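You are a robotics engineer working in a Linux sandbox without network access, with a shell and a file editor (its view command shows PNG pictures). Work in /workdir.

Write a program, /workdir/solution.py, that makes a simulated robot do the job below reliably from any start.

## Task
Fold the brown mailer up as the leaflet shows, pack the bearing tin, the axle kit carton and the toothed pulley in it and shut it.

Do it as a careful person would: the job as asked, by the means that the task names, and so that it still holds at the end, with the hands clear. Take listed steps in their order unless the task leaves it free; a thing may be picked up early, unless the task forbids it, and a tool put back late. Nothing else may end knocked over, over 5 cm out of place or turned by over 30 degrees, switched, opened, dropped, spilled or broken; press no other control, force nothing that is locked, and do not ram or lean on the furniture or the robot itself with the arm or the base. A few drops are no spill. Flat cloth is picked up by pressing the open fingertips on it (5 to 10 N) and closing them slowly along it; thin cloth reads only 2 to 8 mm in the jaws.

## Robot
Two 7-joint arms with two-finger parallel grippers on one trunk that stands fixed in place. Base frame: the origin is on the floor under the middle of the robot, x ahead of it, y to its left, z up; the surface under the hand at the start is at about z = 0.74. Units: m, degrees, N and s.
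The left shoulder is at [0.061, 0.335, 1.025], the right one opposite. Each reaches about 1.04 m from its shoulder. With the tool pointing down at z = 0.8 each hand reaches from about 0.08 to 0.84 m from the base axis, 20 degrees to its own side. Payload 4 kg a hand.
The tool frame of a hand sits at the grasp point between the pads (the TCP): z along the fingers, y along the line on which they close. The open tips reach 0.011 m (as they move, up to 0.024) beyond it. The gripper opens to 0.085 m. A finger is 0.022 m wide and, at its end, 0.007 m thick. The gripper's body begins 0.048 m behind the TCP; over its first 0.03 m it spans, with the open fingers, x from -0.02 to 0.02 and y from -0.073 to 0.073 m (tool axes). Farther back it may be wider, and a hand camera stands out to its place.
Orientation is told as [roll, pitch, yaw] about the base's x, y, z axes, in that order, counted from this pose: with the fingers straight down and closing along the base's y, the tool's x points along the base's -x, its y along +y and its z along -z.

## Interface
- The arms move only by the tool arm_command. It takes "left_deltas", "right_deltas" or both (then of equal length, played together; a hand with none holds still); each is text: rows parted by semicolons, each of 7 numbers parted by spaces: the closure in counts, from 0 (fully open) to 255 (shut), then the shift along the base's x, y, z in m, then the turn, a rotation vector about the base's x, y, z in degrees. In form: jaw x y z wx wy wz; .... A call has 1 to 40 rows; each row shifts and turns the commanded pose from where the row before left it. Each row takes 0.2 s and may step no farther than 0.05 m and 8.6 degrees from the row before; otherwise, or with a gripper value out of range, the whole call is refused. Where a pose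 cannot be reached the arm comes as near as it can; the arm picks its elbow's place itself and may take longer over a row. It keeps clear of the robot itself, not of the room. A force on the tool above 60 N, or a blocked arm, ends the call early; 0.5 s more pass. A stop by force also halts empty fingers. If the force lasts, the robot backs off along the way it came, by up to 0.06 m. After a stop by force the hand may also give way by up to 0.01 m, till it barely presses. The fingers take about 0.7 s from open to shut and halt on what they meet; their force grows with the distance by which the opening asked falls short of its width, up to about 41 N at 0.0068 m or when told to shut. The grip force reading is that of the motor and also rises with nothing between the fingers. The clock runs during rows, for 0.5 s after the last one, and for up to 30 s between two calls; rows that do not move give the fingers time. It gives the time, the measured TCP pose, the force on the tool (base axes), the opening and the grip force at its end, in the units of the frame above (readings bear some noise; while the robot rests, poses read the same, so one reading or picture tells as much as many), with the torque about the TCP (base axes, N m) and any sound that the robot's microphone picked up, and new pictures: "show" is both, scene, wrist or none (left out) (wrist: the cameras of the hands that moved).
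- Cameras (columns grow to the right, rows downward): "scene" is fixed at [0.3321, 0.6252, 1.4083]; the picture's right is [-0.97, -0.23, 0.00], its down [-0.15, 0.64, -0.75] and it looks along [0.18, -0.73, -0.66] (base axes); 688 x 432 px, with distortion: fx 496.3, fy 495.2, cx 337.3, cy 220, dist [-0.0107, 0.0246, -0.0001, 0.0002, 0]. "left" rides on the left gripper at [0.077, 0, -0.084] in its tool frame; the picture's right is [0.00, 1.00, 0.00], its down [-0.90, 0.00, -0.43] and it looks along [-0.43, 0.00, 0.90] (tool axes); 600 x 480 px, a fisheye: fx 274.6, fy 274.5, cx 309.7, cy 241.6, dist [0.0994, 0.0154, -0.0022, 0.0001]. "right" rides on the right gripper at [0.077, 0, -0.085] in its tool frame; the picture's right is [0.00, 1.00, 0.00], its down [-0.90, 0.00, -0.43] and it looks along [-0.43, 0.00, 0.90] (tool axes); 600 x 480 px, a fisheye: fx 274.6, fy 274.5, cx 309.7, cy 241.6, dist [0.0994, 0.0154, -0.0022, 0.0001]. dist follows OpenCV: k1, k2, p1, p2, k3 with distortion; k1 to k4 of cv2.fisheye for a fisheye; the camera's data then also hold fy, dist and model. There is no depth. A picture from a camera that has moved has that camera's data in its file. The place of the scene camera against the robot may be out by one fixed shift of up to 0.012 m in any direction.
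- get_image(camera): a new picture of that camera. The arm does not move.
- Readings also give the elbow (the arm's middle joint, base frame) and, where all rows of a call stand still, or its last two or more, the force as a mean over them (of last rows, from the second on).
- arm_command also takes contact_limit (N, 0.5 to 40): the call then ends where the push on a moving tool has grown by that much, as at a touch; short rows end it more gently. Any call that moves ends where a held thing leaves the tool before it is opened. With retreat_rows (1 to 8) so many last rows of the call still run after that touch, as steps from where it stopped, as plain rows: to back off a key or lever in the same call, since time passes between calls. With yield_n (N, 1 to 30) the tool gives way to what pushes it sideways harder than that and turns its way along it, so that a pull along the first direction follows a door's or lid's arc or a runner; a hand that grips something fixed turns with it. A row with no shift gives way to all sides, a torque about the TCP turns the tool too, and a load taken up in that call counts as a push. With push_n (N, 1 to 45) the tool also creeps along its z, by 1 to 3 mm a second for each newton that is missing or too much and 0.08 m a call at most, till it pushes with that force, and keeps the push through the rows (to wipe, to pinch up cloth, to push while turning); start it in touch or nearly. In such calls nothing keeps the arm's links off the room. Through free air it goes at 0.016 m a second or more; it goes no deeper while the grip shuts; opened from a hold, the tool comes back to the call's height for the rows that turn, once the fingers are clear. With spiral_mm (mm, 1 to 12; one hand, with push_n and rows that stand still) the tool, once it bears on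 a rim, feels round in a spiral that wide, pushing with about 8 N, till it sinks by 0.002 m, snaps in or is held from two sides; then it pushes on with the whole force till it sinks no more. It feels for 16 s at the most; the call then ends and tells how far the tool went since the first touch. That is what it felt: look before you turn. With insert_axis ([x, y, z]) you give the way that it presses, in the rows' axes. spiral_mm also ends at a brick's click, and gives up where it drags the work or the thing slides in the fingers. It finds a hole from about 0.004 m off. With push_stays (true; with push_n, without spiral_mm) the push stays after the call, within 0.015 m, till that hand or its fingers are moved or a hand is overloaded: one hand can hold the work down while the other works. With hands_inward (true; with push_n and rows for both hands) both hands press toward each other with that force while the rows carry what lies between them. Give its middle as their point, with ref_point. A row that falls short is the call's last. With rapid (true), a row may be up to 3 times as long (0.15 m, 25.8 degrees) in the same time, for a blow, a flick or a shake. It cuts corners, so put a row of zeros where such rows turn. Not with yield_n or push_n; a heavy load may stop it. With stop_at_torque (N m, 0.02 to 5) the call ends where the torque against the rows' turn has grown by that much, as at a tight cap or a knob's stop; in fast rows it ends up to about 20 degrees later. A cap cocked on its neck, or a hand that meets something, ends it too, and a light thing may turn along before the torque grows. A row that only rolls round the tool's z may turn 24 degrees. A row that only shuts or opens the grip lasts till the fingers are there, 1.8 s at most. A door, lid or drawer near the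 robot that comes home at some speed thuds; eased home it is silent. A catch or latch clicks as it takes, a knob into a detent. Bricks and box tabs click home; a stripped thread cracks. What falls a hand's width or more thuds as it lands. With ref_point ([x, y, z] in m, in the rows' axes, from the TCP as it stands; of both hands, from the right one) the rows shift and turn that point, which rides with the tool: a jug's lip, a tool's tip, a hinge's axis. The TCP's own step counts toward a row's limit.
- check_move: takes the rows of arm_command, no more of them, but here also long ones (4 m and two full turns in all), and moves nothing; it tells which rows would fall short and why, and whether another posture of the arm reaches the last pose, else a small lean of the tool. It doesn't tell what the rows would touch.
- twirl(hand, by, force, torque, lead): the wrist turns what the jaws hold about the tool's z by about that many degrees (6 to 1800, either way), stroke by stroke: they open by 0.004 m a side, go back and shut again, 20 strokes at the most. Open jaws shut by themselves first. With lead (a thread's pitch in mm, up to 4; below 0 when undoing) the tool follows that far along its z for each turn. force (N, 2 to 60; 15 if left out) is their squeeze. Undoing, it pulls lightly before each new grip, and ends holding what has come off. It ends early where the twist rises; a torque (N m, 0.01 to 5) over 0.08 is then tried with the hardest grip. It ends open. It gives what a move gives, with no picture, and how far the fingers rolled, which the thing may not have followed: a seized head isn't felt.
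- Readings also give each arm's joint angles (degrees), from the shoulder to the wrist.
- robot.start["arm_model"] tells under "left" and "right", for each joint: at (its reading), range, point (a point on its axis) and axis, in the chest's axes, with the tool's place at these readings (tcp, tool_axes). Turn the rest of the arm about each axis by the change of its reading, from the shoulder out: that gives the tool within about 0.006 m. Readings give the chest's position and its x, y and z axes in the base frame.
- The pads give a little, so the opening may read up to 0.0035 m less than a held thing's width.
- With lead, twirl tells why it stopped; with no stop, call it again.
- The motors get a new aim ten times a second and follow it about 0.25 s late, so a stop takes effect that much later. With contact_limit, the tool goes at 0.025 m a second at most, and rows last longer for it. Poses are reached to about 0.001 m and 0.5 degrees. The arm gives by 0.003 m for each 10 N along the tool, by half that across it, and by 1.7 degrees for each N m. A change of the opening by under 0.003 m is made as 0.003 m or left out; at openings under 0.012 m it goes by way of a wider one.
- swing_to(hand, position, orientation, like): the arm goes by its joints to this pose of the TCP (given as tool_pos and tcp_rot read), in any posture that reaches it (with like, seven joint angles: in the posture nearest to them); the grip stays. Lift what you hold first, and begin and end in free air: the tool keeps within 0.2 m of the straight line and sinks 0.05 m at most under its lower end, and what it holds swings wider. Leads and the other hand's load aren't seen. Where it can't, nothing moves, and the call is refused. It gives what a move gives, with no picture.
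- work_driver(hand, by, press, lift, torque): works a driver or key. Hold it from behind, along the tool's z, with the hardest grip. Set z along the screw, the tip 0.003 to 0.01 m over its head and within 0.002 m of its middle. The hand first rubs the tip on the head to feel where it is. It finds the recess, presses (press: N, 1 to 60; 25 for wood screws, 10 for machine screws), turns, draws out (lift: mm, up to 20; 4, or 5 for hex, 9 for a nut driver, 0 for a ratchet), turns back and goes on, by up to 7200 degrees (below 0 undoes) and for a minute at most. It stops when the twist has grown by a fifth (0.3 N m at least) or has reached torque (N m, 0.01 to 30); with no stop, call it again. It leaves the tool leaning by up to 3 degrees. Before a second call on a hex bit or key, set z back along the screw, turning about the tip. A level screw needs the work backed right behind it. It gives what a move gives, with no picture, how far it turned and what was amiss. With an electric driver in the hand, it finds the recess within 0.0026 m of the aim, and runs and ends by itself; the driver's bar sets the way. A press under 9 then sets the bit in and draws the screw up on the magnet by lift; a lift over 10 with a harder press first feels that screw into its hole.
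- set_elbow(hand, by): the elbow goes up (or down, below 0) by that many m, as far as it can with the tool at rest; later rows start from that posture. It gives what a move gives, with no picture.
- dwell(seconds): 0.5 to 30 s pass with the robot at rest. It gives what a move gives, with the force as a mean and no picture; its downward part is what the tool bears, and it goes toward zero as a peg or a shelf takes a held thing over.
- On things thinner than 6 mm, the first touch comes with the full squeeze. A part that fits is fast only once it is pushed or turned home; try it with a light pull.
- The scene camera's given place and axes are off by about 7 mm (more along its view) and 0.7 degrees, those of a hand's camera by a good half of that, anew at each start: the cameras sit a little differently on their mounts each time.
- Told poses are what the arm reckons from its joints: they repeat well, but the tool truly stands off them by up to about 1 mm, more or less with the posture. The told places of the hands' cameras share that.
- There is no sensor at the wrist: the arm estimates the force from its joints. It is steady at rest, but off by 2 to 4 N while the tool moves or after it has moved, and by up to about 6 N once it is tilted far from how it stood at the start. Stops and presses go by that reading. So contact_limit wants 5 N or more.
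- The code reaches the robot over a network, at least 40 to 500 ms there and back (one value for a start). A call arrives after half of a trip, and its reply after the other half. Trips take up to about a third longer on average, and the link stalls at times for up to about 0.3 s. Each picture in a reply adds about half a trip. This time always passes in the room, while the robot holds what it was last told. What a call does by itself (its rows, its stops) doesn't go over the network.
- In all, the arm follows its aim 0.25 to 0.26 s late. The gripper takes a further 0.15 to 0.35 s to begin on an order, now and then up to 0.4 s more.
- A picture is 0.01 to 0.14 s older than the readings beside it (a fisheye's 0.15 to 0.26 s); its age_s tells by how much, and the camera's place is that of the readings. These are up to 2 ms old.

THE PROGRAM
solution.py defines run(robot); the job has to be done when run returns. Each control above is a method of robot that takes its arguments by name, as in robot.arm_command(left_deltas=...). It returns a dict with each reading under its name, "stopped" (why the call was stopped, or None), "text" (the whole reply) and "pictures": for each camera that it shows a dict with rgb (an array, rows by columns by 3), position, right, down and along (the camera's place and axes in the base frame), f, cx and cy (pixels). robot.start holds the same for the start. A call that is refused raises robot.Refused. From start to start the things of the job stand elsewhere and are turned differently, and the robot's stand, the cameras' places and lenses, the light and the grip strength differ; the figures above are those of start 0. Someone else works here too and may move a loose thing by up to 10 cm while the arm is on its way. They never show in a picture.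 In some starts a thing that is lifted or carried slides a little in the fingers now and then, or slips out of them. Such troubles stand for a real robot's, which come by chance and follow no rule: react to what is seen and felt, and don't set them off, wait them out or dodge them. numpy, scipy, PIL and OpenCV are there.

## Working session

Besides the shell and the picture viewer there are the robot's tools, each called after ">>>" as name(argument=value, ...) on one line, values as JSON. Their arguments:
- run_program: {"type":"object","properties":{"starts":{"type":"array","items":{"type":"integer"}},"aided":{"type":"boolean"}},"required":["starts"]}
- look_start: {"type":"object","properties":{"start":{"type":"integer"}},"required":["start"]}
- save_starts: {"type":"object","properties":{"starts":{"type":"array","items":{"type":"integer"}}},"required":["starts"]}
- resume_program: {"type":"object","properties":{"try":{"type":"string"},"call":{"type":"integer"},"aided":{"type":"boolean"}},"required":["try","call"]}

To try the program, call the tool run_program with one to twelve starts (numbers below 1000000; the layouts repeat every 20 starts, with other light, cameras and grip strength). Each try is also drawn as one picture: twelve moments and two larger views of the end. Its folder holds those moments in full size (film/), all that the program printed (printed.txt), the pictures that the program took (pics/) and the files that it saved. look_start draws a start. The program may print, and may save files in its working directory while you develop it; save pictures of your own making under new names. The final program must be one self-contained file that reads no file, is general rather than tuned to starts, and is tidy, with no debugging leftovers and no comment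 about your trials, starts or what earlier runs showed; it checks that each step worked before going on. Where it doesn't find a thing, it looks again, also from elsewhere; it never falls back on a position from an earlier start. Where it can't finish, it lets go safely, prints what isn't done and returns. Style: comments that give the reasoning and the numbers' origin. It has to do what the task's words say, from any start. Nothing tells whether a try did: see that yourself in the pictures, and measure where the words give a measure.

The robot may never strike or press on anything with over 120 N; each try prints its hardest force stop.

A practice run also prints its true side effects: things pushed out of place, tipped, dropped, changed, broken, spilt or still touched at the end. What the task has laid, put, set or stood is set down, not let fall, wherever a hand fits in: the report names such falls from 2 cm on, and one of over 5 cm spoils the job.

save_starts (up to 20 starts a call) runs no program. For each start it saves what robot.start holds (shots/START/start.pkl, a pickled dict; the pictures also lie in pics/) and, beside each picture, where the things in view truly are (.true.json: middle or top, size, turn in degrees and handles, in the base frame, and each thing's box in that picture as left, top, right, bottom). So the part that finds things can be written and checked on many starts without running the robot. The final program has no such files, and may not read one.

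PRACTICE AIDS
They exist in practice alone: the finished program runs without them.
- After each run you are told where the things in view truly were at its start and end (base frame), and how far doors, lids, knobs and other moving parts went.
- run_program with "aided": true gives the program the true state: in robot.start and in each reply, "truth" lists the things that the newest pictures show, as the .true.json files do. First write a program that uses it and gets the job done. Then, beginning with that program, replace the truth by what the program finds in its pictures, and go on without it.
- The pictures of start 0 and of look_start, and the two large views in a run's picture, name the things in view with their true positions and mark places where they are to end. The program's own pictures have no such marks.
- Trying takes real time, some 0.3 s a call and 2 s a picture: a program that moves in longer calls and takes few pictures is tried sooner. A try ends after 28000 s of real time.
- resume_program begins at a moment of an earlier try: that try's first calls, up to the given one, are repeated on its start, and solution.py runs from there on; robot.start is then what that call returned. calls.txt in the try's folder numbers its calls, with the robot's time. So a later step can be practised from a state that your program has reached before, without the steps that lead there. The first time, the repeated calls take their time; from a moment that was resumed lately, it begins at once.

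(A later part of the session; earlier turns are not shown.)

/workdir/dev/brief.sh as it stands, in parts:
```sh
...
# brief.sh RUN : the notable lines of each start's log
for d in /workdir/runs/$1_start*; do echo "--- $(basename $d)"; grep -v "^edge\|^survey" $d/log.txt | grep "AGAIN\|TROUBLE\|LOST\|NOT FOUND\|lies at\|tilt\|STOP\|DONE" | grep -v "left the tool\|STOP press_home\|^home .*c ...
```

```bash
cd /workdir/src; sed -n 421,800p p5_job.py; cat p6_run.py main_dev.py build.sh; cat /tmp/hack.py
```

```text
            self.go(RIGHT, ready.drawn_back(70).raised_to(140), ready.drawn_back(70), ready.slow(15), *[ready._replace(gap=0)] * 3)
        if self.arms.gap(RIGHT) < CARD / 2:
            raise Trouble('the ear of the %s could not be gripped' % wall(e))

    def raise_wall(self, e):
        """Card springs back to about 0.58 of the angle it was held at, so the wall is held at 146 degrees."""
        self.get_ready(wall(e), ear(LEFT, e), ear(RIGHT, e))
        if self.box.angles[wall(e)] > 76:
            return
        self.take_ear(e)
        self.go(RIGHT, *[ear_grip(e, a) for a in np.linspace(0, 146, 31) if a >= self.box.angles[wall(e)]])
        self.arms.wait(20)
        self.go(RIGHT, *[ear_grip(e, a) for a in np.linspace(146, 88, 13)])
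        self.box.angles.update({wall(e): 88, ear(LEFT, e): -8, ear(RIGHT, e): 0})
        if self.arms.gap(RIGHT) < CARD / 2:
            raise Trouble('the ear of the %s slipped out of the fingers' % wall(e))
        self.withdraw(LEFT)
        self.look(hands=[LEFT])
        grip = self.told(RIGHT)
        self.carry_back(RIGHT)
        self.go(RIGHT, *[grip.with_gap(30)] * 2, grip.with_gap(30).drawn_back(80))
        self.withdraw(RIGHT)
        self.look(wall(e), ear(LEFT, e), ear(RIGHT, e))
        if self.box.angles[wall(e)] < 76:
            raise Trouble('the %s does not stay up' % wall(e))

    def fold_ear(self, k, e):
        """Pushed nearly flat on its wall and held, an ear springs back to a little over 90 degrees."""
        angles = self.box.angles
        for attempt in range(3):
            first = angles[wall(e)]
            start = ear_push(k, e, first, -10, 14)
            self.go(k, start.drawn_back(75).raised_to(140), start.drawn_back(75).slow(28), start.slow(20))
            # The push also takes the wall back to about 72 degrees.
            stroke = np.linspace(-10, 168 + 5 * attempt, 24)
            poses = [ear_push(k, e, np.interp(a, [90, 160], [first, min(first, 74)]), a) for a in stroke]
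            self.go(k, *poses)
            self.arms.wait(10)
            self.go(k, *poses[:10:-1], poses[11].drawn_back(90))
            angles.update({wall(e): min(first, 74), ear(k, e): 95})
            self.withdraw(k)
            self.look(wall(e), ear(k, e))
            if angles[ear(k, e)] > 84:
                return
        raise Trouble('the %s does not stay in' % ear(k, e))

    def true_back_wall(self, k):
        """Under 84 degrees an ear's corner stands so high that a side wall cannot be rolled over it."""
        angles = self.box.angles
        for top in (94, 97, 100):
            if angles[wall(BACK)] > 84:
                return
            first = angles[wall(BACK)] - 4
            start = back_nudge(k, first, 8)
            beside = start.shifted(110 * k * U + 10 * W)
            self.go(k, beside.raised_to(160), beside, start.slow(25), *[back_nudge(k, a) for a in np.linspace(first, top, 8)])
            self.arms.wait(2)
            end = back_nudge(k, 80)
            self.go(k, end.slow(8), beside.slow(30))
            angles[wall(BACK)] = 87
            self.withdraw(k)
            self.look(wall(BACK))
        if angles[wall(BACK)] < 82:
            raise Trouble('the back wall does not stand upright')

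    def fold_ears(self, k):
        self.get_ready(*map(wall, END), *[ear(k, e) for e in END])
        self.hold_down(-k, flap_hold(-k))
        for e in END:
            if self.box.angles[ear(k, e)] < 84:
                self.look(wall(e))
                self.fold_ear(k, e)
        if k == LEFT:
            self.true_back_wall(k)
        self.withdraw(-k)

    def take_front_wall(self, k):
        """Grips the front wall as it leans and sets it upright."""
        angles = self.box.angles
        for _ in range(4):
            ready = front_grip(k, angles[wall(FRONT)], 34)
            self.go(k, ready.drawn_back(60).raised_to(140), *[ready.drawn_back(60)] * 2)
            self.arms.settle(k)
            if self.look() > 4:
                continue
            self.go(k, ready.slow(20), *[front_grip(k, angles[wall(FRONT)])] * 3)
            if CARD / 2 < self.arms.gap(k) < 2 * CARD:
                # A little short of upright it leaves the inner wall room to swing past.
                goal = 87 if angles[side_panels(RIGHT)[1]] > 80 else 85
                self.go(k, *[front_grip(k, a) for a in np.linspace(angles[wall(FRONT)], goal, 4)])
                angles[wall(FRONT)] = goal
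                return
            self.go(k, ready, ready, ready.drawn_back(60))
            self.withdraw(k)
            self.look(wall(FRONT))
        raise Trouble('the front wall could not be gripped')

    def leave_front_wall(self, k):
        self.go(k, *[front_grip(k, self.box.angles[wall(FRONT)], gap) for gap in (0, 30, 30)])
        self.withdraw(k)

    def pinch_side(self, k):
        """Closes the fingers on both walls, low down, so that the tabs scrape over the base to their slots."""
        for gap, u in ((38, 92), (28, 92), (20, 91), (0, 84)):
            self.go(k, *[side_pinch(k, 0, 14, gap, u)] * 2)
        for _ in range(4):
            self.arms.wait(0.5)
            print('pinch', self.arms.gap(k))  # DEV
            if self.arms.gap(k) < 2.3 * CARD:  # it should read outer wall, ears and inner wall
                raise Trouble('the fingers missed the %s side wall' % SIDE[k])
            if self.arms.gap(k) < 4 * CARD:
                return
            # The tabs have jammed on the base. Rocking the hand outward lifts the inner wall off it.
            self.go(k, *[side_pinch(k, -6, 14, 26, 92)] * 2)
            self.go(k, *[side_pinch(k, -6, 14, 0, 81)] * 2, *[side_pinch(k, a, 15, 0, 83) for a in (-2, 2, 6, 9, 4, 0)])
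        raise Trouble('the tabs of the %s side wall jam on the base' % SIDE[k])

    def press_home(self, k):
        """The fingers keep the walls together, but loosely, while the palm presses the wall top down.

        A slot leaves its tab only a millimetre of play, so the inner finger also draws the inner
        wall against the ears; 6 mm of give in the arm make about 8 N.
        """
        middle = self.felt(k).tip[0]
        for outward, gap in ((6, 11), (9, 10.6), (2, 10.2)):
            above = side_press(middle + k * outward, 21, gap)
            self.go(k, *[self.told(k).with_gap(gap + 0.5)] * 2, above.slow(8), above)
            self.go(k, above.shifted(-26 * W).slow(1), contact_limit=40)
            print('home', self.arms.gap(k), self.arms.force(k), self.felt(k).tip, self.arms.heard)  # DEV
            if 'click' in self.arms.heard:
                break
        # The tabs click before the wall top is level; with the fingers open it goes down the rest of the way.
        free = side_press(middle, 21, 26)
        self.go(k, side_press(middle, 21, gap).slow(5), free, free)
        if 'click' in self.arms.heard:
            self.go(k, free.shifted(-26 * W).slow(1), contact_limit=35)
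            print('home2', self.arms.gap(k), self.arms.force(k), self.felt(k).tip)  # DEV
            self.go(k, free.slow(8))

    def fork_side(self, k):
        """Gets under the flat side flap, raises the outer wall and bends the inner one over till it lies level."""
        hold, scoop = self.told(-k), side_scoop(k)
        self.box.angles[side_panels(k)[0]] = 40
        # Tipped by 8.5 degrees, the box lifts the far end of the flap by 45 mm.
        self.go_both({-k: [tipping(-k, hold, a) for a in np.linspace(1, 8.5, 5)],
                      k: [scoop.drawn_back(55).raised_to(130), scoop.drawn_back(55)]})
        self.go(k, scoop.slow(10), scoop)
        self.go_both({-k: [tipping(-k, hold, a) for a in (6, 4, 2, 0)] + [hold.shifted(-2 * W)],
                      k: [side_fork(k, 40, 0).with_gap(0).slow(6)]})
        self.go(k, *[side_fork(k, 40, 0)] * 4,
                *[side_fork(k, a, b) for a, b in zip(range(40, 90, 7), (2, 5, 8, 10, 12, 13, 14, 15))],
                *[side_fork(k, 90, b) for b in (25, 35, 45, 55, 65, 75, 83, 90)])

    def fork_curled_side(self, k):
        """The same for a flap that has been rolled before and has sprung part way back."""
        poses = [tipping(k, side_fork(k, 90, 90), a) for a in np.linspace(95 - self.box.angles[side_panels(k)[0]], 0, 8)]
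        self.go(k, poses[0].drawn_back(70).raised_to(140), poses[0].drawn_back(70), poses[0].slow(15), *poses)

    def roll_side(self, k):
        """Raises an outer side wall, rolls the inner one over the ears and presses its tabs into the slots."""
        angles, names = self.box.angles, side_panels(k)
        shapes = [dict(zip(names, shape)) for shape in SIDE_SHAPES]
        if angles[names[0]]:
            self.eyes.choose_shape(self.eyes.pictures(), shapes)
        self.get_ready(*map(wall, END))
        self.take_front_wall(-k)
        if angles[names[0]]:  # it has been worked on before
            self.eyes.choose_shape(self.eyes.pictures([k]), shapes)
        if angles[names[0]] > 80:
            self.go(k, side_pinch(k, 0, 140, 38, 104), side_pinch(k, 0, 30, 38, 104).slow(20))
        else:
            fork = self.fork_curled_side if angles[names[1]] > 30 else self.fork_side
            fork(k)
            self.go(k, *[side_pinch(k, lean, w) for lean, w in ((32, 46), (24, 44), (16, 42), (9, 37))], *[side_pinch(k, 4, 24, 48)] * 2)
        self.arms.heard = ''
        self.pinch_side(k)
        self.go(-k, front_grip(-k, 90).shifted(-2 * W).slow(3))
        angles.update(dict.fromkeys(names + [ear(k, e) for e in END] + [wall(FRONT)], 90))
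        self.press_home(k)
        self.withdraw(k)
        self.leave_front_wall(-k)
        self.look(*map(wall, END))
        if 'click' not in self.arms.heard:
            raise Trouble('the tabs of the %s side wall did not click home' % SIDE[k])

    # ------------------------------------------------------------ packing and shutting

    def put_in(self, item):
        """Carries a thing low to the side of the box, lifts it over the wall and sets it down in its slot."""
        slot = SLOTS[item.name]
        k = self.pick(item, slot.forward)
        shut = self.arms.told[k]
        R = rot(V, -np.sign(slot.u) * slot.inward) @ axes(W - V * tan(slot.forward), -V)
        # The thing is tilted with the hand; its lower edge is to end 1 mm over the floor.
        centre = np.array([slot.u, slot.v, CARD + 1 + item.width / 2 * sin(slot.inward) + item.height / 2])
        there = Pose(centre + R @ shut.R.T @ (shut.tip - item.frame.origin - W * item.height / 2), R, shut.gap)
        # It comes down clear of its neighbour and of the back wall, and is slid the last 4 mm.
        down, above = there.shifted(-4 * V + 3 * W), there.drawn_back(90)
        above = above.shifted((there.tip[1] - above.tip[1] + slot.entry - slot.v) * V)
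        beside = above._replace(tip=np.array([k * 190, -25, 42]))
        lost = self.arms.move({k: [shut.shifted(28 * W).slow(14), beside.in_base(self.box.frame).slow(30)]}, carrying=True)
        if not lost and self.holds(k, item):
            self.look(hands=[-k])
            low = down.shifted(0.3 * (above.tip - down.tip))
            if not self.go(k, beside.raised_to(above.tip[2]), above, low.slow(21), carrying=True):
                self.go(k, down.slow(5), there.shifted(2 * W).slow(3), there.slow(2), carrying=True, contact_limit=7)
        item.frame = Frame(*self.arms.told[k].tip[:2], item.frame.yaw)
        self.release(k, item.width + 6)
        self.go(k, self.told(k).drawn_back(max(10, 115 - self.told(k).tip[2])).slow(20))
        self.withdraw(k)

    def lies_inside(self, item):
        """Looks straight down into the box, and notes where the thing lies in it."""
        k = -int(np.sign(SLOTS[item.name].u))
        self.go(k, *[overlooking(k)] * 2)
        views = self.eyes.pictures([k])
        self.withdraw(k)
        spot = self.eyes.spot_item(item, views, CARD)
        if spot is None or not self.over_floor(spot):
            return False
        if not self.eyes.find_item(item, views, CARD):
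            item.frame = item.frame._replace(x=spot[0], y=spot[1])
        return True

    def pack(self, item):
        slot = SLOTS[item.name]
        self.get_ready()
        for _ in range(5):
            if not self.over_floor(item.frame.origin):
                self.put_in(item)
                self.look()
            if self.lies_inside(item):
                break
            self.search(item)
        else:
            raise Trouble('the %s did not get into the box' % item.name)
        item.packed = True
        # A thing that slid in the fingers may lie in another's slot, or where a wing or the tuck flap comes down.
        for _ in range(2):
            u, v, _ = self.box.frame.to_local(item.frame.origin)
            print(item.name, 'lies at %.1f %.1f' % (u, v))  # DEV
            if np.hypot(u - slot.u, v - slot.v) < 9:
                return
            start = pressing(u, v, W - U * (u + slot.u) / 250 - V * (max(v, slot.v) + 20) / 115, -V, w=CARD + item.height)
            k = LEFT if u > 0 else RIGHT
            hold = rim_hold(-k)  # else the box slides along
            self.go(-k, viewing(-k)._replace(R=hold.R), hold.shifted(50 * W), hold.shifted(10 * W), hold.shifted(-5 * W).slow(4))
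            self.drag(k, start, start.tip + (slot.u - u) * U + (slot.v - v) * V)
            self.withdraw(-k)
            self.look()
            self.lies_inside(item)

    def fold_wing(self, k, gap):
        """One finger sweeps the wing round, then the hand closes on wing and lid."""
        angles = dict(self.box.angles)
        behind = wing_push(k, angles, 0, 16)
        self.go(k, behind.drawn_back(70).raised_to(150), behind.drawn_back(70), behind.slow(25),
                *[wing_push(k, angles, a) for a in range(0, 136, 9)])
        self.go(k, *[lid_grip(k, angles, g, u).slow(4) for g, u in ((48, 46), (36, 48), (24, 52), (gap, 55), (gap, 55))])

    def shut(self):
        angles = self.box.angles
        self.get_ready('lid', *map(wing, SIDE))
        for _ in range(4):
            self.go(RIGHT, *[wall_pinch(RIGHT, 40).raised_to(140)] * 2)
            if self.look(hands=[LEFT]) < 4:
                break
        self.go(RIGHT, wall_pinch(RIGHT, 40).slow(20), *[wall_pinch(RIGHT)] * 2)
        self.look('lid', hands=[LEFT])
        self.fold_wing(LEFT, 0)
        print('wing gap', self.arms.gap(LEFT))  # DEV
        if not 1.3 * CARD < self.arms.gap(LEFT) < 3 * CARD:
            raise Trouble('the fingers missed the left lid wing')
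        angles[wing(LEFT)] = 180
        self.go(RIGHT, *[wall_pinch(RIGHT, 30)] * 2)
        self.look_at_lid()
        self.fold_wing(RIGHT, 12)
        self.arms.wait(6)
        self.go(RIGHT, *[lid_grip(RIGHT, angles, g, u).slow(4) for g, u in ((24, 52), (40, 50), (60, 45))],
                *[wing_push(RIGHT, angles, a) for a in range(135, 80, -9)], wing_push(RIGHT, angles, 88).drawn_back(100))
        angles[wing(RIGHT)] = 95
        self.look_at_lid(wing(RIGHT))
        self.tuck_in()
        self.press_lid()

    def look_at_lid(self, *creases):
        """The box shifts a little whenever only its lid is held, so the free hand looks before each move."""
        self.withdraw(RIGHT)
        self.look('lid', *creases, hands=[RIGHT])

    def lid_turned(self, angle):
        """Where the left hand has to be to bring the lid that it holds to that angle."""
        (R0, t0), (R1, t1) = placing('lid', self.box.angles), placing('lid', {**self.box.angles, 'lid': angle})
        grip = self.told(LEFT)
        return grip._replace(tip=R1 @ R0.T @ (grip.tip - t0) + t1, R=R1 @ R0.T @ grip.R)

    def tuck_in(self):
        """The right hand bends the tuck flap under while the left one lowers it behind the front wall.

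        At 119 degrees its end passes 14 mm inside the wall. The arms give way by 6 mm, which is 7 degrees more.
        """
        angles = self.box.angles
        stages = ((50, 126, 46), (54, 126, 46), (57, 126, 44), (60, 124, 41), (63, 120, 37))  # lid, tuck flap, fingers from its crease
        for more in (0, 4, 8):
            self.go(LEFT, *map(self.lid_turned, np.linspace(angles['lid'], 45, 9)))
            angles['lid'] = 45
            self.look_at_lid('tuck flap')
            start = tuck_push(RIGHT, angles, angles['tuck flap'], 46, 15)
            self.go(RIGHT, self.told(RIGHT).raised_to(250), start.raised_to(250), start,
                    *[tuck_push(RIGHT, angles, a, 46) for a in np.linspace(angles['tuck flap'], 126 + more, 15)])
            self.go_both({LEFT: [self.lid_turned(lid) for lid, _, _ in stages],
                          RIGHT: [tuck_push(RIGHT, {**angles, 'lid': lid}, tuck + more, distance) for lid, tuck, distance in stages]})
            angles['lid'] = 63
            away = tuck_push(RIGHT, angles, 103, 34, 12)
            self.go(RIGHT, away.slow(6), away.shifted(70 * W))
            self.go(LEFT, *map(self.lid_turned, (66, 68)))
            angles['lid'] = 68
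            self.withdraw(RIGHT)
            # Inside it rests against the wall; outside it has sprung back; on the wall's edge it props the lid up.
            self.eyes.choose_shape(self.eyes.pictures([RIGHT]), [{'tuck flap': 104}, {'tuck flap': 60}])
            self.look_at_lid()
            if angles['tuck flap'] > 80 and angles['lid'] > 64:
                return
        raise Trouble('the tuck flap does not go in')

    def press_lid(self):
        """The right hand takes the lid over from the left one and presses it home."""
        angles = self.box.angles
        for force in (10, 16, 22):
            above = lid_press(RIGHT, angles, 25)
            self.go(RIGHT, self.told(RIGHT).raised_to(170), above.raised_to(170), above, lid_press(RIGHT, angles).slow(8))
            if self.arms.told[LEFT].gap == 0:
                loose = self.told(LEFT).with_gap(14).shifted(4 * outer_face('lid', angles, 0, 0)[1])
                self.go(LEFT, loose, loose, loose.drawn_back(70).slow(8))
                self.withdraw(LEFT)
            self.go(RIGHT, *[lid_press(RIGHT, {**angles, 'lid': a}) for a in np.linspace(angles['lid'], 90, 8)])
            self.bear_down(RIGHT, force)
            # Card that is held for a while loses some of its spring.
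            self.arms.wait(15)
            print('lid', self.felt(RIGHT).tip, self.arms.force(RIGHT))  # DEV
            is_down = self.felt(RIGHT).tip[2] < RIM + 3
            self.withdraw(RIGHT)
            self.arms.wait(5)
            angles.update({'lid': 90, 'tuck flap': 90, wing(LEFT): 100})
            self.look('lid')
            if is_down and angles['lid'] > 85:
                return
        raise Trouble('the lid does not stay shut')

    def attempt(self, step):
        """Each step begins by seeing how far it has got, so one that fails can simply be begun again."""
        for tries in range(4):
            try:
                if tries:
                    self.let_go()
                return step()
            except Trouble as trouble:
                print('AGAIN', trouble)  # DEV
                # A lid that has been bent down leaves the hands no room to take hold of the box anew.
                if tries == 3 or self.box.angles['lid'] > 20:
                    raise

    def steps(self):
        """The leaflet's order."""
        return [('find the things', self.survey),
                ('lay the blank square', self.square_up),
                *[('raise the ' + wall(e), partial(self.raise_wall, e)) for e in END],
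                *[('fold the %s ears in' % SIDE[k], partial(self.fold_ears, k)) for k in SIDE],
                *[('roll the %s side wall in' % SIDE[k], partial(self.roll_side, k)) for k in SIDE],
                *[('pack the ' + item.name, partial(self.pack, item)) for item in self.items],
                ('shut the lid', self.shut)]


def distance_to_item(item, point):
    """From a point of the table to the outline of a thing."""
    along, across = np.abs(item.frame.to_local(point)[:2])
    if item.is_round:
        return np.hypot(along, across) - item.width / 2
    return np.hypot(max(0, along - item.length / 2), max(0, across - item.width / 2))


def run(robot):
    job = Job(robot)
    steps = job.steps()
    try:
        while steps:
            job.attempt(steps[0][1])
            del steps[0]
        print('The mailer is folded, packed and shut.')
    except Trouble as trouble:
        print('Stopped: %s. Not done: %s.' % (trouble, ', '.join(name for name, _ in steps)))
        try:
            job.let_go()
        except Trouble as trouble:
            print('The hands could not be drawn clear: %s.' % trouble)


# ---------------------------------------------------------------- DEV wrapper
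import pickle, sys, traceback
np.set_printoptions(precision=1, suppress=True, linewidth=200)
def short(k): return ''.join(w[0] for w in k.split()).upper() if ' ' in k else k
LOG = open('log.txt', 'w'); JOINTS = open('joints.txt', 'w'); say = print
def print(*a, **k): say(*a, file=LOG, flush=True, **k)
class Counted:
    def __init__(s, robot, n): s.r, s.n, s.start, s.Refused, s.T, s.seen = robot, n, robot.start, robot.Refused, {}, {}; s.upd(robot.start)
    def upd(s, r):
        seen = {t['name'].replace('brown mailer ', ''): t for t in r.get('truth', []) or []}; s.T.update(seen); s.seen.update(seen)
    def __getattr__(s, name):
        def call(**kw):
            r = getattr(s.r, name)(**kw); s.n += 1; s.upd(r); s.t = r.get('time_s', 0)
            if r.get('stopped') or 'out of reach' in r['text']: print('  #%d STOP %s' % (s.n, tag()), (r.get('stopped') or '')[:70] if 'left the tool' in r['text'] else r['text'][:1100].replace('\n', '; '))
            if 'left_elbow' in r: say(s.n, name, tag(), *[np.int32(np.round(np.array(r[h + x]) * f)) for h in ('left', 'right') for x, f in (('_joint angles', 1), ('_elbow', 1000), ('_wrist_force', 1))], file=JOINTS, flush=True)
            return r
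        return call
def tag():
    f = sys._getframe(2); t = []
    while f and f.f_code.co_name != 'run':
        if f.f_code.co_name not in ('look', 'follow_mailer', '<lambda>', '<genexpr>', 'move', 'go', 'go_both', 'call', 'log', 'peek', '<listcomp>', 'attempt'): t.append(f.f_code.co_name)
        f = f.f_back
    return '<'.join(t[:2])
def tf(t): return Frame(1000 * t['centre'][0], 1000 * t['centre'][1], t['yaw'])
RealEyes = Eyes
class Eyes(RealEyes):
    old = {}
    def pictures(s, hands=SIDE):
        s.robot.seen = {}; return RealEyes.pictures(s, hands)
    def log(s, what):
        S = s.robot.seen; A = s.box.angles; now = {k: (round(A[k]), round(S[k]['now']) if k in S else None) for k in A}
        ch = {k: a for k, a in now.items() if abs(a[0] - s.old.get(k, (0, 0))[0]) > 2 or a[1] is not None and abs(a[1] - (s.old.get(k, (0, 0))[1] or 0)) > 2}
        s.old = {**s.old, **ch}; m = S.get('brown mailer')
        print('#%d %s %s' % (s.robot.n, tag(), what), '(%.0f %.0f %.0f)' % s.box.frame, 'err %.1f %.1f %.1f' % tuple(np.array(s.box.frame) - tf(m)) + (' TILT%d' % m['tilt'] if m['tilt'] else '') if m else '',
              ' '.join('%s=%d' % (short(k), a) + ('' if b is None else '/%d' % b) for k, (a, b) in ch.items()))
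    def peek(s):
        if s.robot.T: s.pictures(); s.robot.get_image(camera='scene'); s.log('peek')
    def tab(s, k, what):
        s.pictures(); S = s.robot.T
        if not S: return
        o, t, i = [S[n]['now'] for n in side_panels(k)]
        print('   TAB %s %.1f %.1f %.1f u=%.2f w=%.2f' % (what, o, t, i, 88.3 + 69 * cos(o) + 6.7 * cos(o + t) + 69.3 * cos(o + t + i), 1.5 + 69 * sin(o) + 6.7 * sin(o + t) + 69.3 * sin(o + t + i)),
              [n[-9:] for n in side_panels(k) if n not in s.robot.seen], [S[n]['now'] for n in (ear(k, 1), ear(k, -1), wall(1), wall(-1))])
    def survey(s, views):
        ok = RealEyes.survey(s, views); print('survey', ok, s.table_edge, s.leaflet_x, np.array(s.fitness) * 100, *s.mounts.values())
        if ok: s.log('')
        return ok
    def follow_mailer(s, views, creases):
        b = dict(frame=tuple(s.box.frame), angles=dict(s.box.angles), creases=creases, hands=[v.hand for v in views], seen=s.robot.seen)
        ok = RealEyes.follow_mailer(s, views, creases); s.log('%s%.0f%%' % ('' if ok else 'LOST ', 100 * s.fitness)); LOOKS[s.robot.n] = b
        return ok
    def find_item(s, item, views, floor=0.0):
        before = item.frame; ok = RealEyes.find_item(s, item, views, floor); t = s.robot.seen.get(item.name)
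        if sys._getframe(1).f_code.co_name not in ('look', 'get_ready') or ok and norm(before.origin - item.frame.origin) > 12:
            print('#%d %s' % (s.robot.n, tag()), item.name[:4], '(%.0f %.0f %.0f)' % item.frame if ok else 'NOT FOUND', '' if not t else 'true (%.0f %.0f %.0f)' % tf(t) + (' z%.0f tilt%d' % (1000 * t['centre'][2], t['tilt'])) * bool(t['tilt'] or t['centre'][2] > .753))
        return ok
LOOKS = {}
def state(job):
    return dict(frame=job.box.frame and tuple(map(float, job.box.frame)), angles={k: float(a) for k, a in job.box.angles.items()}, mounts={k: m.tolist() for k, m in job.eyes.mounts.items()},
                bounds=[x and float(x) for x in (job.eyes.table_edge, job.eyes.leaflet_x)], items=[(i.frame and tuple(map(float, i.frame)), i.packed) for i in job.items],
                workplace=job.workplace and tuple(map(float, job.workplace)), call=job.eyes.robot.n, t=job.arms.reading['time_s'])
def run(robot):
    if 'left_tool_pos' not in robot.start: robot.start.update(robot.dwell(seconds=0.5))
    FIRST, LAST, STATE = min(PLANS, key=lambda p: abs(p[2]['t'] - robot.start['time_s']) if p[2] else 0)
    job = Job(Counted(robot, STATE['call'] if STATE else 0)); states = {}
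    if STATE:
        job.box.frame, job.workplace = Frame(*STATE['frame']), Frame(*STATE['workplace']); job.box.angles.update(STATE['angles'])
        job.eyes.mounts = {k: np.array(m) for k, m in STATE['mounts'].items()}; job.eyes.table_edge, job.eyes.leaflet_x = STATE['bounds']
        for i, (f, p) in zip(job.items, STATE['items']): i.frame, i.packed = Frame(*f), p
    try:
        for i, (name, step) in enumerate(job.steps()):
            if FIRST <= i <= LAST:
                states[i] = state(job); print('==', i, name, 't=%.0f call=%d' % (job.arms.reading['time_s'], job.eyes.robot.n))
                job.attempt(step) if hasattr(job, 'attempt') else step()
        states[LAST + 1] = state(job); print('DONE t=%.0f' % job.arms.reading['time_s']); say('DONE')
    except Exception as t:
        print('TROUBLE', t, [job.arms.reading[h + '_joint angles'] for h in ('left', 'right')], traceback.format_exc()[-900:] if not isinstance(t, Trouble) else '')
        say('TROUBLE in', name, str(t)[:100]); job.eyes.pictures(); robot.get_image(camera='scene')
    pickle.dump(dict(states=states, looks=LOOKS, last=state(job)), open('log.pkl', 'wb'))
#!/bin/bash
# build.sh [first:last[:RUNDIR] ...] : dev build (real eyes + logging to log.txt); RUNDIR gives the state to resume from
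cd /workdir/src; (cat p1_shape.py p2_arms.py p3_eyes.py p4_moves.py p5_job.py; python3 - "$@" <<'P'
import pickle,sys
P=[]
for a in sys.argv[1:] or ['0:99']:
    f,l,*r=a.split(':'); s=None
    if r:
        s=pickle.load(open('/workdir/runs/%s/log.pkl'%r[0],'rb'))['states'][int(f)]
        s['t']=float(open('/workdir/runs/%s/calls.txt'%r[0]).read().split('\n%d '%s['call'])[1].split()[0]); print(r[0],'resume at call',s['call'],s['t'],file=sys.stderr)
    P.append((int(f),int(l),s))
print('PLANS=',P)
P
cat main_dev.py) > ../solution.py; python3 -m py_compile ../solution.py
    pickle.dump(dict(states=states, looks=LOOKS, last=state(job)), open('log.pkl', 'wb'))

_put = Job.put_in
def put(self, item):
    slot = SLOTS[item.name]; go = self.go
    if item.name[0] == 'b' and not hasattr(self, 'dropped'):
        self.dropped = 1
        def hack(k, *p, **o):
            if o.get('carrying') and 'contact_limit' not in o:
                go(k, p[0], p[1], p[1].with_gap(80), p[1].with_gap(80)); return True
            return go(k, *p, **o)
        self.go = hack
    if item.name[0] == 'a': SLOTS[item.name] = slot._replace(v=-8, entry=-7, u=43)
    if item.name[0] == 't': SLOTS[item.name] = slot._replace(u=-36, inward=18)
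    _put(self, item); SLOTS[item.name] = slot; self.go = go
Job.put_in = put
```

>>> resume_program(try="040_start50", call=218, aided=true)

```text
start 50: the program ran to its end; ended at 800 s after 112 calls; force stops 0; side effects: spares tin was dropped, not set down; bearing tin was let fall 7 cm into its place; picture: runs/042_start50/film.png
truly, at the start (base frame, m): brown mailer middle [0.463, 0.014, 0.741], turned -86.0 degrees; bearing tin middle [0.413, 0.362, 0.748], turned -91.0 degrees; brown mailer inside top [0.467, 0.014, 0.743], turned -86.0 degrees; axle kit carton middle [0.434, -0.305, 0.748], turned -79.0 degrees; toothed pulley middle [0.547, -0.26, 0.748], turned -85.0 degrees; brown mailer left back ear middle [0.544, 0.13, 0.741], turned to 0.0 degrees (shut 90.0, open 0.0); brown mailer left outer wall middle [0.454, 0.137, 0.741], turned to -0.0 degrees (shut 90.0, open 0.0); brown mailer left wall top middle [0.451, 0.175, 0.741], turned to 0.0 degrees (shut 90.0, open 0.0); brown mailer left inner wall middle [0.448, 0.212, 0.741], turned to 0.0 degrees (shut 90.0, open 0.0); brown mailer left lid wing middle [0.635, 0.13, 0.741], turned to 0.0 degrees (shut 90.0, open 0.0); brown mailer back wall middle [0.554, 0.021, 0.741], turned to -0.0 degrees (shut 90.0, open 0.0); brown mailer left front ear middle [0.365, 0.117, 0.741], turned to -0.0 degrees (shut 90.0, open 0.0); brown mailer right inner wall middle [0.477, -0.183, 0.741], turned to 0.0 degrees (shut 90.0, open 0.0); brown mailer lid middle [0.643, 0.027, 0.741], turned to -0.0 degrees (shut 90.0, open 0.0); brown mailer right wall top middle [0.474, -0.146, 0.741], turned to 0.0 degrees (shut 90.0, open 0.0); brown mailer right outer wall middle [0.472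, -0.109, 0.741], turned to -0.0 degrees (shut 90.0, open 0.0)
truly, at the end (base frame, m): brown mailer middle [0.473, 0.002, 0.741], turned -91.0 degrees; bearing tin middle [0.503, 0.028, 0.751], turned -164.0 degrees; brown mailer inside top [0.477, 0.002, 0.743], turned -91.0 degrees; axle kit carton middle [0.471, -0.042, 0.751], turned -1.0 degrees; toothed pulley middle [0.453, 0.029, 0.751], turned -1.0 degrees; brown mailer left lid wing middle [0.533, 0.103, 0.865], turned to 0.1 degrees (shut 90.0, open 0.0); brown mailer right lid wing middle [0.528, -0.102, 0.865], turned to 0.2 degrees (shut 90.0, open 0.0); brown mailer left wall top middle [0.475, 0.087, 0.81], turned to 93.0 degrees (shut 90.0, open 0.0); brown mailer right wall top middle [0.471, -0.084, 0.81], turned to 91.6 degrees (shut 90.0, open 0.0); brown mailer left outer wall middle [0.475, 0.09, 0.776], turned to 89.6 degrees (shut 90.0, open 0.0); brown mailer right outer wall middle [0.471, -0.087, 0.776], turned to 89.6 degrees (shut 90.0, open 0.0); brown mailer left front ear middle [0.444, 0.087, 0.775], turned to 90.0 degrees (shut 90.0, open 0.0); brown mailer left inner wall middle [0.475, 0.083, 0.776], turned to 86.4 degrees (shut 90.0, open 0.0); brown mailer right front ear middle [0.44, -0.083, 0.775], turned to 89.5 degrees (shut 90.0, open 0.0); brown mailer left back ear middle [0.507, 0.086, 0.775], turned to 89.9 degrees (shut 90.0, open 0.0); brown mailer right inner wall middle [0.471, -0.08, 0.776], turned to 87.8 degrees (shut 90.0, open 0.0)
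truly, parts that move: brown mailer left back ear turns from 90 (shut) to 0 (open) degrees: 0 at the start, 0 to 89.9 on the way, 89.9 at the end; brown mailer left outer wall turns from 90 (shut) to 0 (open) degrees: -0 at the start, -0 to 90.2 on the way, 89.6 at the end; brown mailer left wall top turns from 90 (shut) to 0 (open) degrees: 0 at the start, 0 to 93 on the way, 93 at the end; brown mailer left inner wall turns from 90 (shut) to 0 (open) degrees: 0 at the start, 0 to 86.4 on the way, 86.4 at the end; brown mailer left lid wing turns from 90 (shut) to 0 (open) degrees: 0 at the start, 0 to 0.1 on the way, 0.1 at the end; brown mailer back wall turns from 90 (shut) to 0 (open) degrees: -0 at the start, -0 to 89.6 on the way, 89.6 at the end; brown mailer left front ear turns from 90 (shut) to 0 (open) degrees: -0 at the start, -0 to 90 on the way, 90 at the end; brown mailer right inner wall turns from 90 (shut) to 0 (open) degrees: 0 at the start, 0 to 87.8 on the way, 87.8 at the end
DONE
```

```bash
cd /workdir; sed 's/left_tool_pos.*//' runs/042_start50/log.txt | grep "lies at\|AGAIN\|STOP\|TROUBLE"
```

```text
bearing tin lies at -4.2 -3.0
bearing tin lies at -24.7 29.5
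axle kit carton lies at 44.7 -9.6
axle kit carton lies at 43.2 -10.0
toothed pulley lies at -32.4 -21.9
toothed pulley lies at -23.0 -17.7
```

View /workdir/runs/042_start50/film.png

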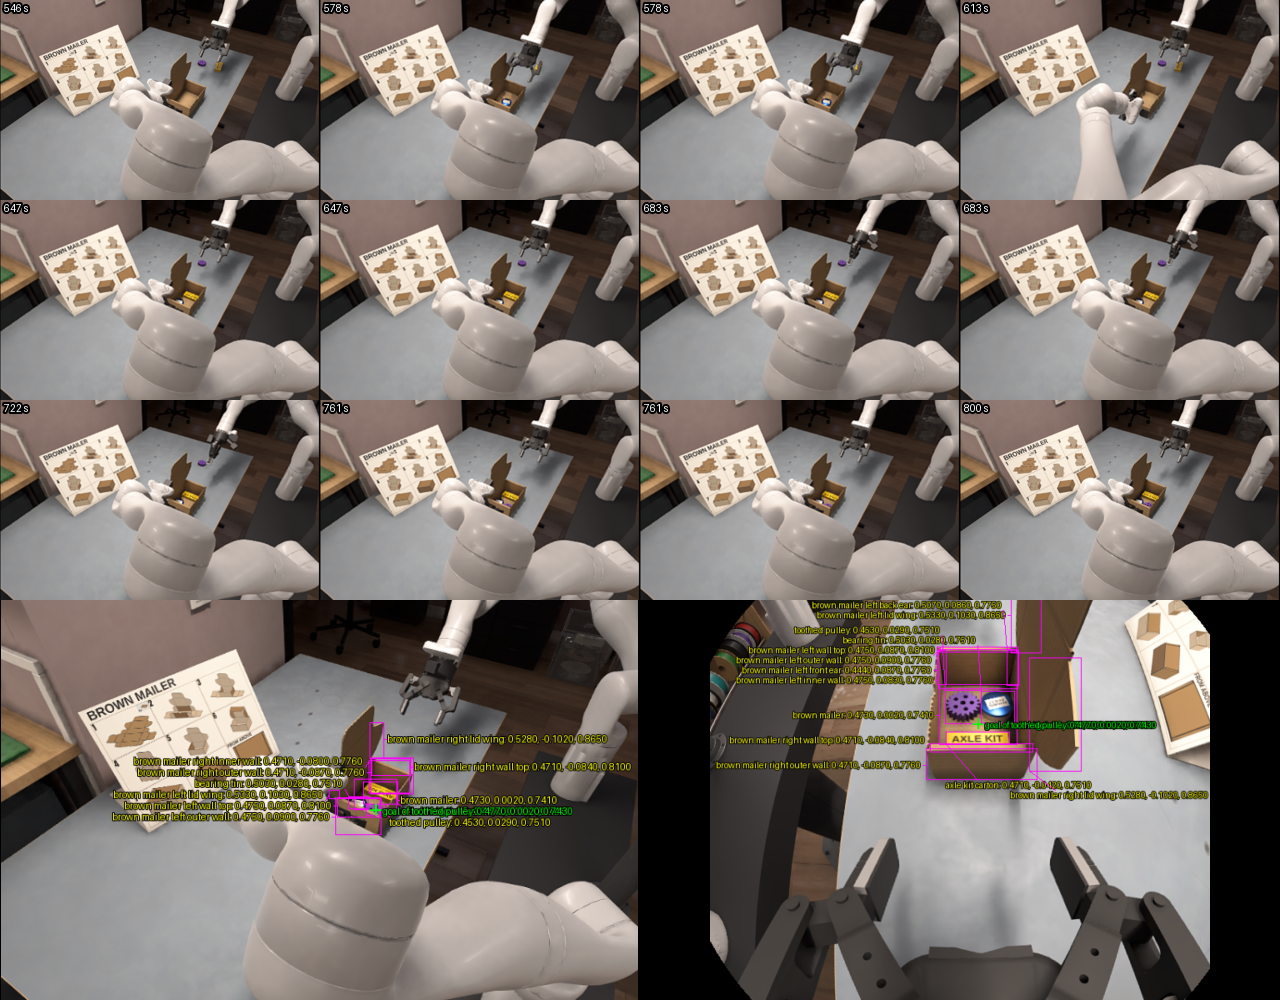

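```bash
cd /workdir/src; cat sub.py; cat p1_shape.py p2_arms.py p3_eyes.py p4_moves.py p5_job.py p6_run.py | grep -v '# DEV' > /tmp/f.py; awk 'length>120 {print FNR": "length}' /tmp/f.py | wc -l; for f in p1_shape.py p2_arms.py p3_eyes.py p4_moves.py p5_job.py p6_run.py; do awk -v f=$f 'length>120 && !/# DEV/ {print f":"FNR": "$0}' $f; done; python3 -m pyflakes /tmp/f.py; python3 -m pycodestyle --version; python3 -m black --version
```

```text
def sub(f,*pairs):
    s=open(f).read()
    for a,b in pairs:
        assert s.count(a)==1,(a,s.count(a)); s=s.replace(a,b)
    open(f,'w').write(s)
35
p1_shape.py:137:         add(wing(k), 'lid', [(WING_CREASE, 126.7), (92, 131.4), (106, 139), (119, 151), (137, 174.5), (137, 208), (WING_CREASE, 229.5)])
p2_arms.py:115:                 n = int(max(1, np.ceil(norm(leg.tcp - last.tcp) / leg.step - 1e-6), np.ceil(np.degrees(norm(turn)) / 8)))
p2_arms.py:158:         self.call('swing_to', hand=SIDE[k], position=(pose.tcp / 1000).tolist(), orientation=turn.tolist(), like=POSTURE)
p3_eyes.py:48:         grey = (abs(x - 500) < 150) & (abs(y) < 600) & (abs(red - blue + 0.1) < 0.3) & (abs(red + blue) < 0.3) & (light > 70)
p3_eyes.py:71:         return np.stack([self.lens['f'] * x * scale + self.lens['cx'], self.lens['fy'] * y * scale + self.lens['cy']], -1)
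p3_eyes.py:179:         values -= np.linalg.solve(slope.T * weight @ slope + np.diag(prior), slope.T * weight @ off + prior * (values - guess))
p3_eyes.py:229:         frame = Frame(x, y, np.degrees(np.arctan2(away[1], away[0])) if item.is_round else yaw + 90 * (size[0] < size[1]))
p3_eyes.py:250:         self.latest = [View(k, self.robot.get_image(camera=SIDE[k])['pictures'][SIDE[k]], self.mounts[k]) for k in hands]
p3_eyes.py:277:         for place in likely_places(views[-2:], {}, np.arange(self.table_edge + 60, 680, 20), np.arange(-300, 301, 20), np.arange(-180, 180, 8)):
p3_eyes.py:288:         found = [(norm(frame.origin - view.at), frame) for view in views for frame in [sighting(view, item, floor)] if frame]
p3_eyes.py:297:         patches = [(size, spot) for size, spot in patches if self.table_edge < spot[0] < self.leaflet_x and abs(spot[1]) < 620]
p3_eyes.py:306:             values = fit_outline(views, lambda values: corners(Frame(*values[:3]), {**angles, **dict(zip(spread, values[3:]))}),
p4_moves.py:78:     return Pose(R @ np.array([104, e * v, CARD / 2 + off]) + t, R @ axes(U * cos(slant) + e * V * sin(slant), e * V), gap)
p4_moves.py:128:     """The fingers astride a side wall. The palm is 72 behind their tips, as high as the wall; leaning makes it touch first."""
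p5_job.py:8:     return -max(cv2.pointPolygonTest(np.float32(panel.outline), (float(u), float(v)), True) for panel in PANELS.values())
p5_job.py:66:         self.items = [Item('bearing tin', 49, 49, 132), Item('axle kit carton', 84, 34, -84), Item('toothed pulley', 51, 51, 56)]
p5_job.py:78:         return self.arms.move({k: [pose.in_base(self.box.frame) for pose in poses] for k, poses in ways.items()}, **options)
p5_job.py:95:             out = up._replace(tip=np.array([k * max(170, k * up.tip[0]), -20, up.tip[2]]))  # it turns beside the box only
p5_job.py:241:             self.arms.move({k: [self.arms.told[k].raised_to(high), ready.raised_to(high), *[ready.shifted(45 * W)] * 2]})
p5_job.py:310:         self.arms.move({k: [shut.shifted(24 * W).slow(12), there.shifted(24 * W).slow(25), there.shifted(0.5 * W).slow(6)]}, carrying=True)
p5_job.py:363:             self.go_both({k: [self.told(k).raised_to(110), caging(corners[k], 9, 110), caging(corners[k], 9, 70)] for k in SIDE})
p5_job.py:368:             self.go_both({k: [caging(corners[k], 9, 10), caging(corners[k], 9, 0.4).slow(4), caging(corners[k], 1.5, 0.4).slow(4)]
p5_job.py:372:             self.go_both({k: [caging(corners[k], 5, 0.4), caging(corners[k], 5, 20).slow(10), caging(corners[k], 5, 60)] for k in SIDE})
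p5_job.py:421:             self.go(RIGHT, ready.drawn_back(70).raised_to(140), ready.drawn_back(70), ready.slow(15), *[ready._replace(gap=0)] * 3)
p5_job.py:476:             self.go(k, beside.raised_to(160), beside, start.slow(25), *[back_nudge(k, a) for a in np.linspace(first, top, 8)])
p5_job.py:576:         poses = [tipping(k, side_fork(k, 90, 90), a) for a in np.linspace(95 - self.box.angles[side_panels(k)[0]], 0, 8)]
p5_job.py:594:             self.go(k, *[side_pinch(k, lean, w) for lean, w in ((32, 46), (24, 44), (16, 42), (9, 37))], *[side_pinch(k, 4, 24, 48)] * 2)
p5_job.py:621:         lost = self.arms.move({k: [shut.shifted(28 * W).slow(14), beside.in_base(self.box.frame).slow(30)]}, carrying=True)
p5_job.py:664:             start = pressing(u, v, W - U * (u + slot.u) / 250 - V * (max(v, slot.v) + 20) / 115, -V, w=CARD + item.height)
p5_job.py:667:             self.go(-k, viewing(-k)._replace(R=hold.R), hold.shifted(50 * W), hold.shifted(10 * W), hold.shifted(-5 * W).slow(4))
p5_job.py:679:         self.go(k, *[lid_grip(k, angles, g, u).slow(4) for g, u in ((48, 46), (36, 48), (24, 52), (gap, 55), (gap, 55))])
p5_job.py:700:                 *[wing_push(RIGHT, angles, a) for a in range(135, 80, -9)], wing_push(RIGHT, angles, 88).drawn_back(100))
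p5_job.py:723:         stages = ((50, 126, 46), (54, 126, 46), (57, 126, 44), (60, 124, 41), (63, 120, 37))  # lid, tuck flap, fingers from its crease
p5_job.py:732:                           RIGHT: [tuck_push(RIGHT, {**angles, 'lid': lid}, tuck + more, distance) for lid, tuck, distance in stages]})
p5_job.py:751:             self.go(RIGHT, self.told(RIGHT).raised_to(170), above.raised_to(170), above, lid_press(RIGHT, angles).slow(8))
python3.13: No module named pyflakes
python3.13: No module named pycodestyle
python3.13: No module named black
```

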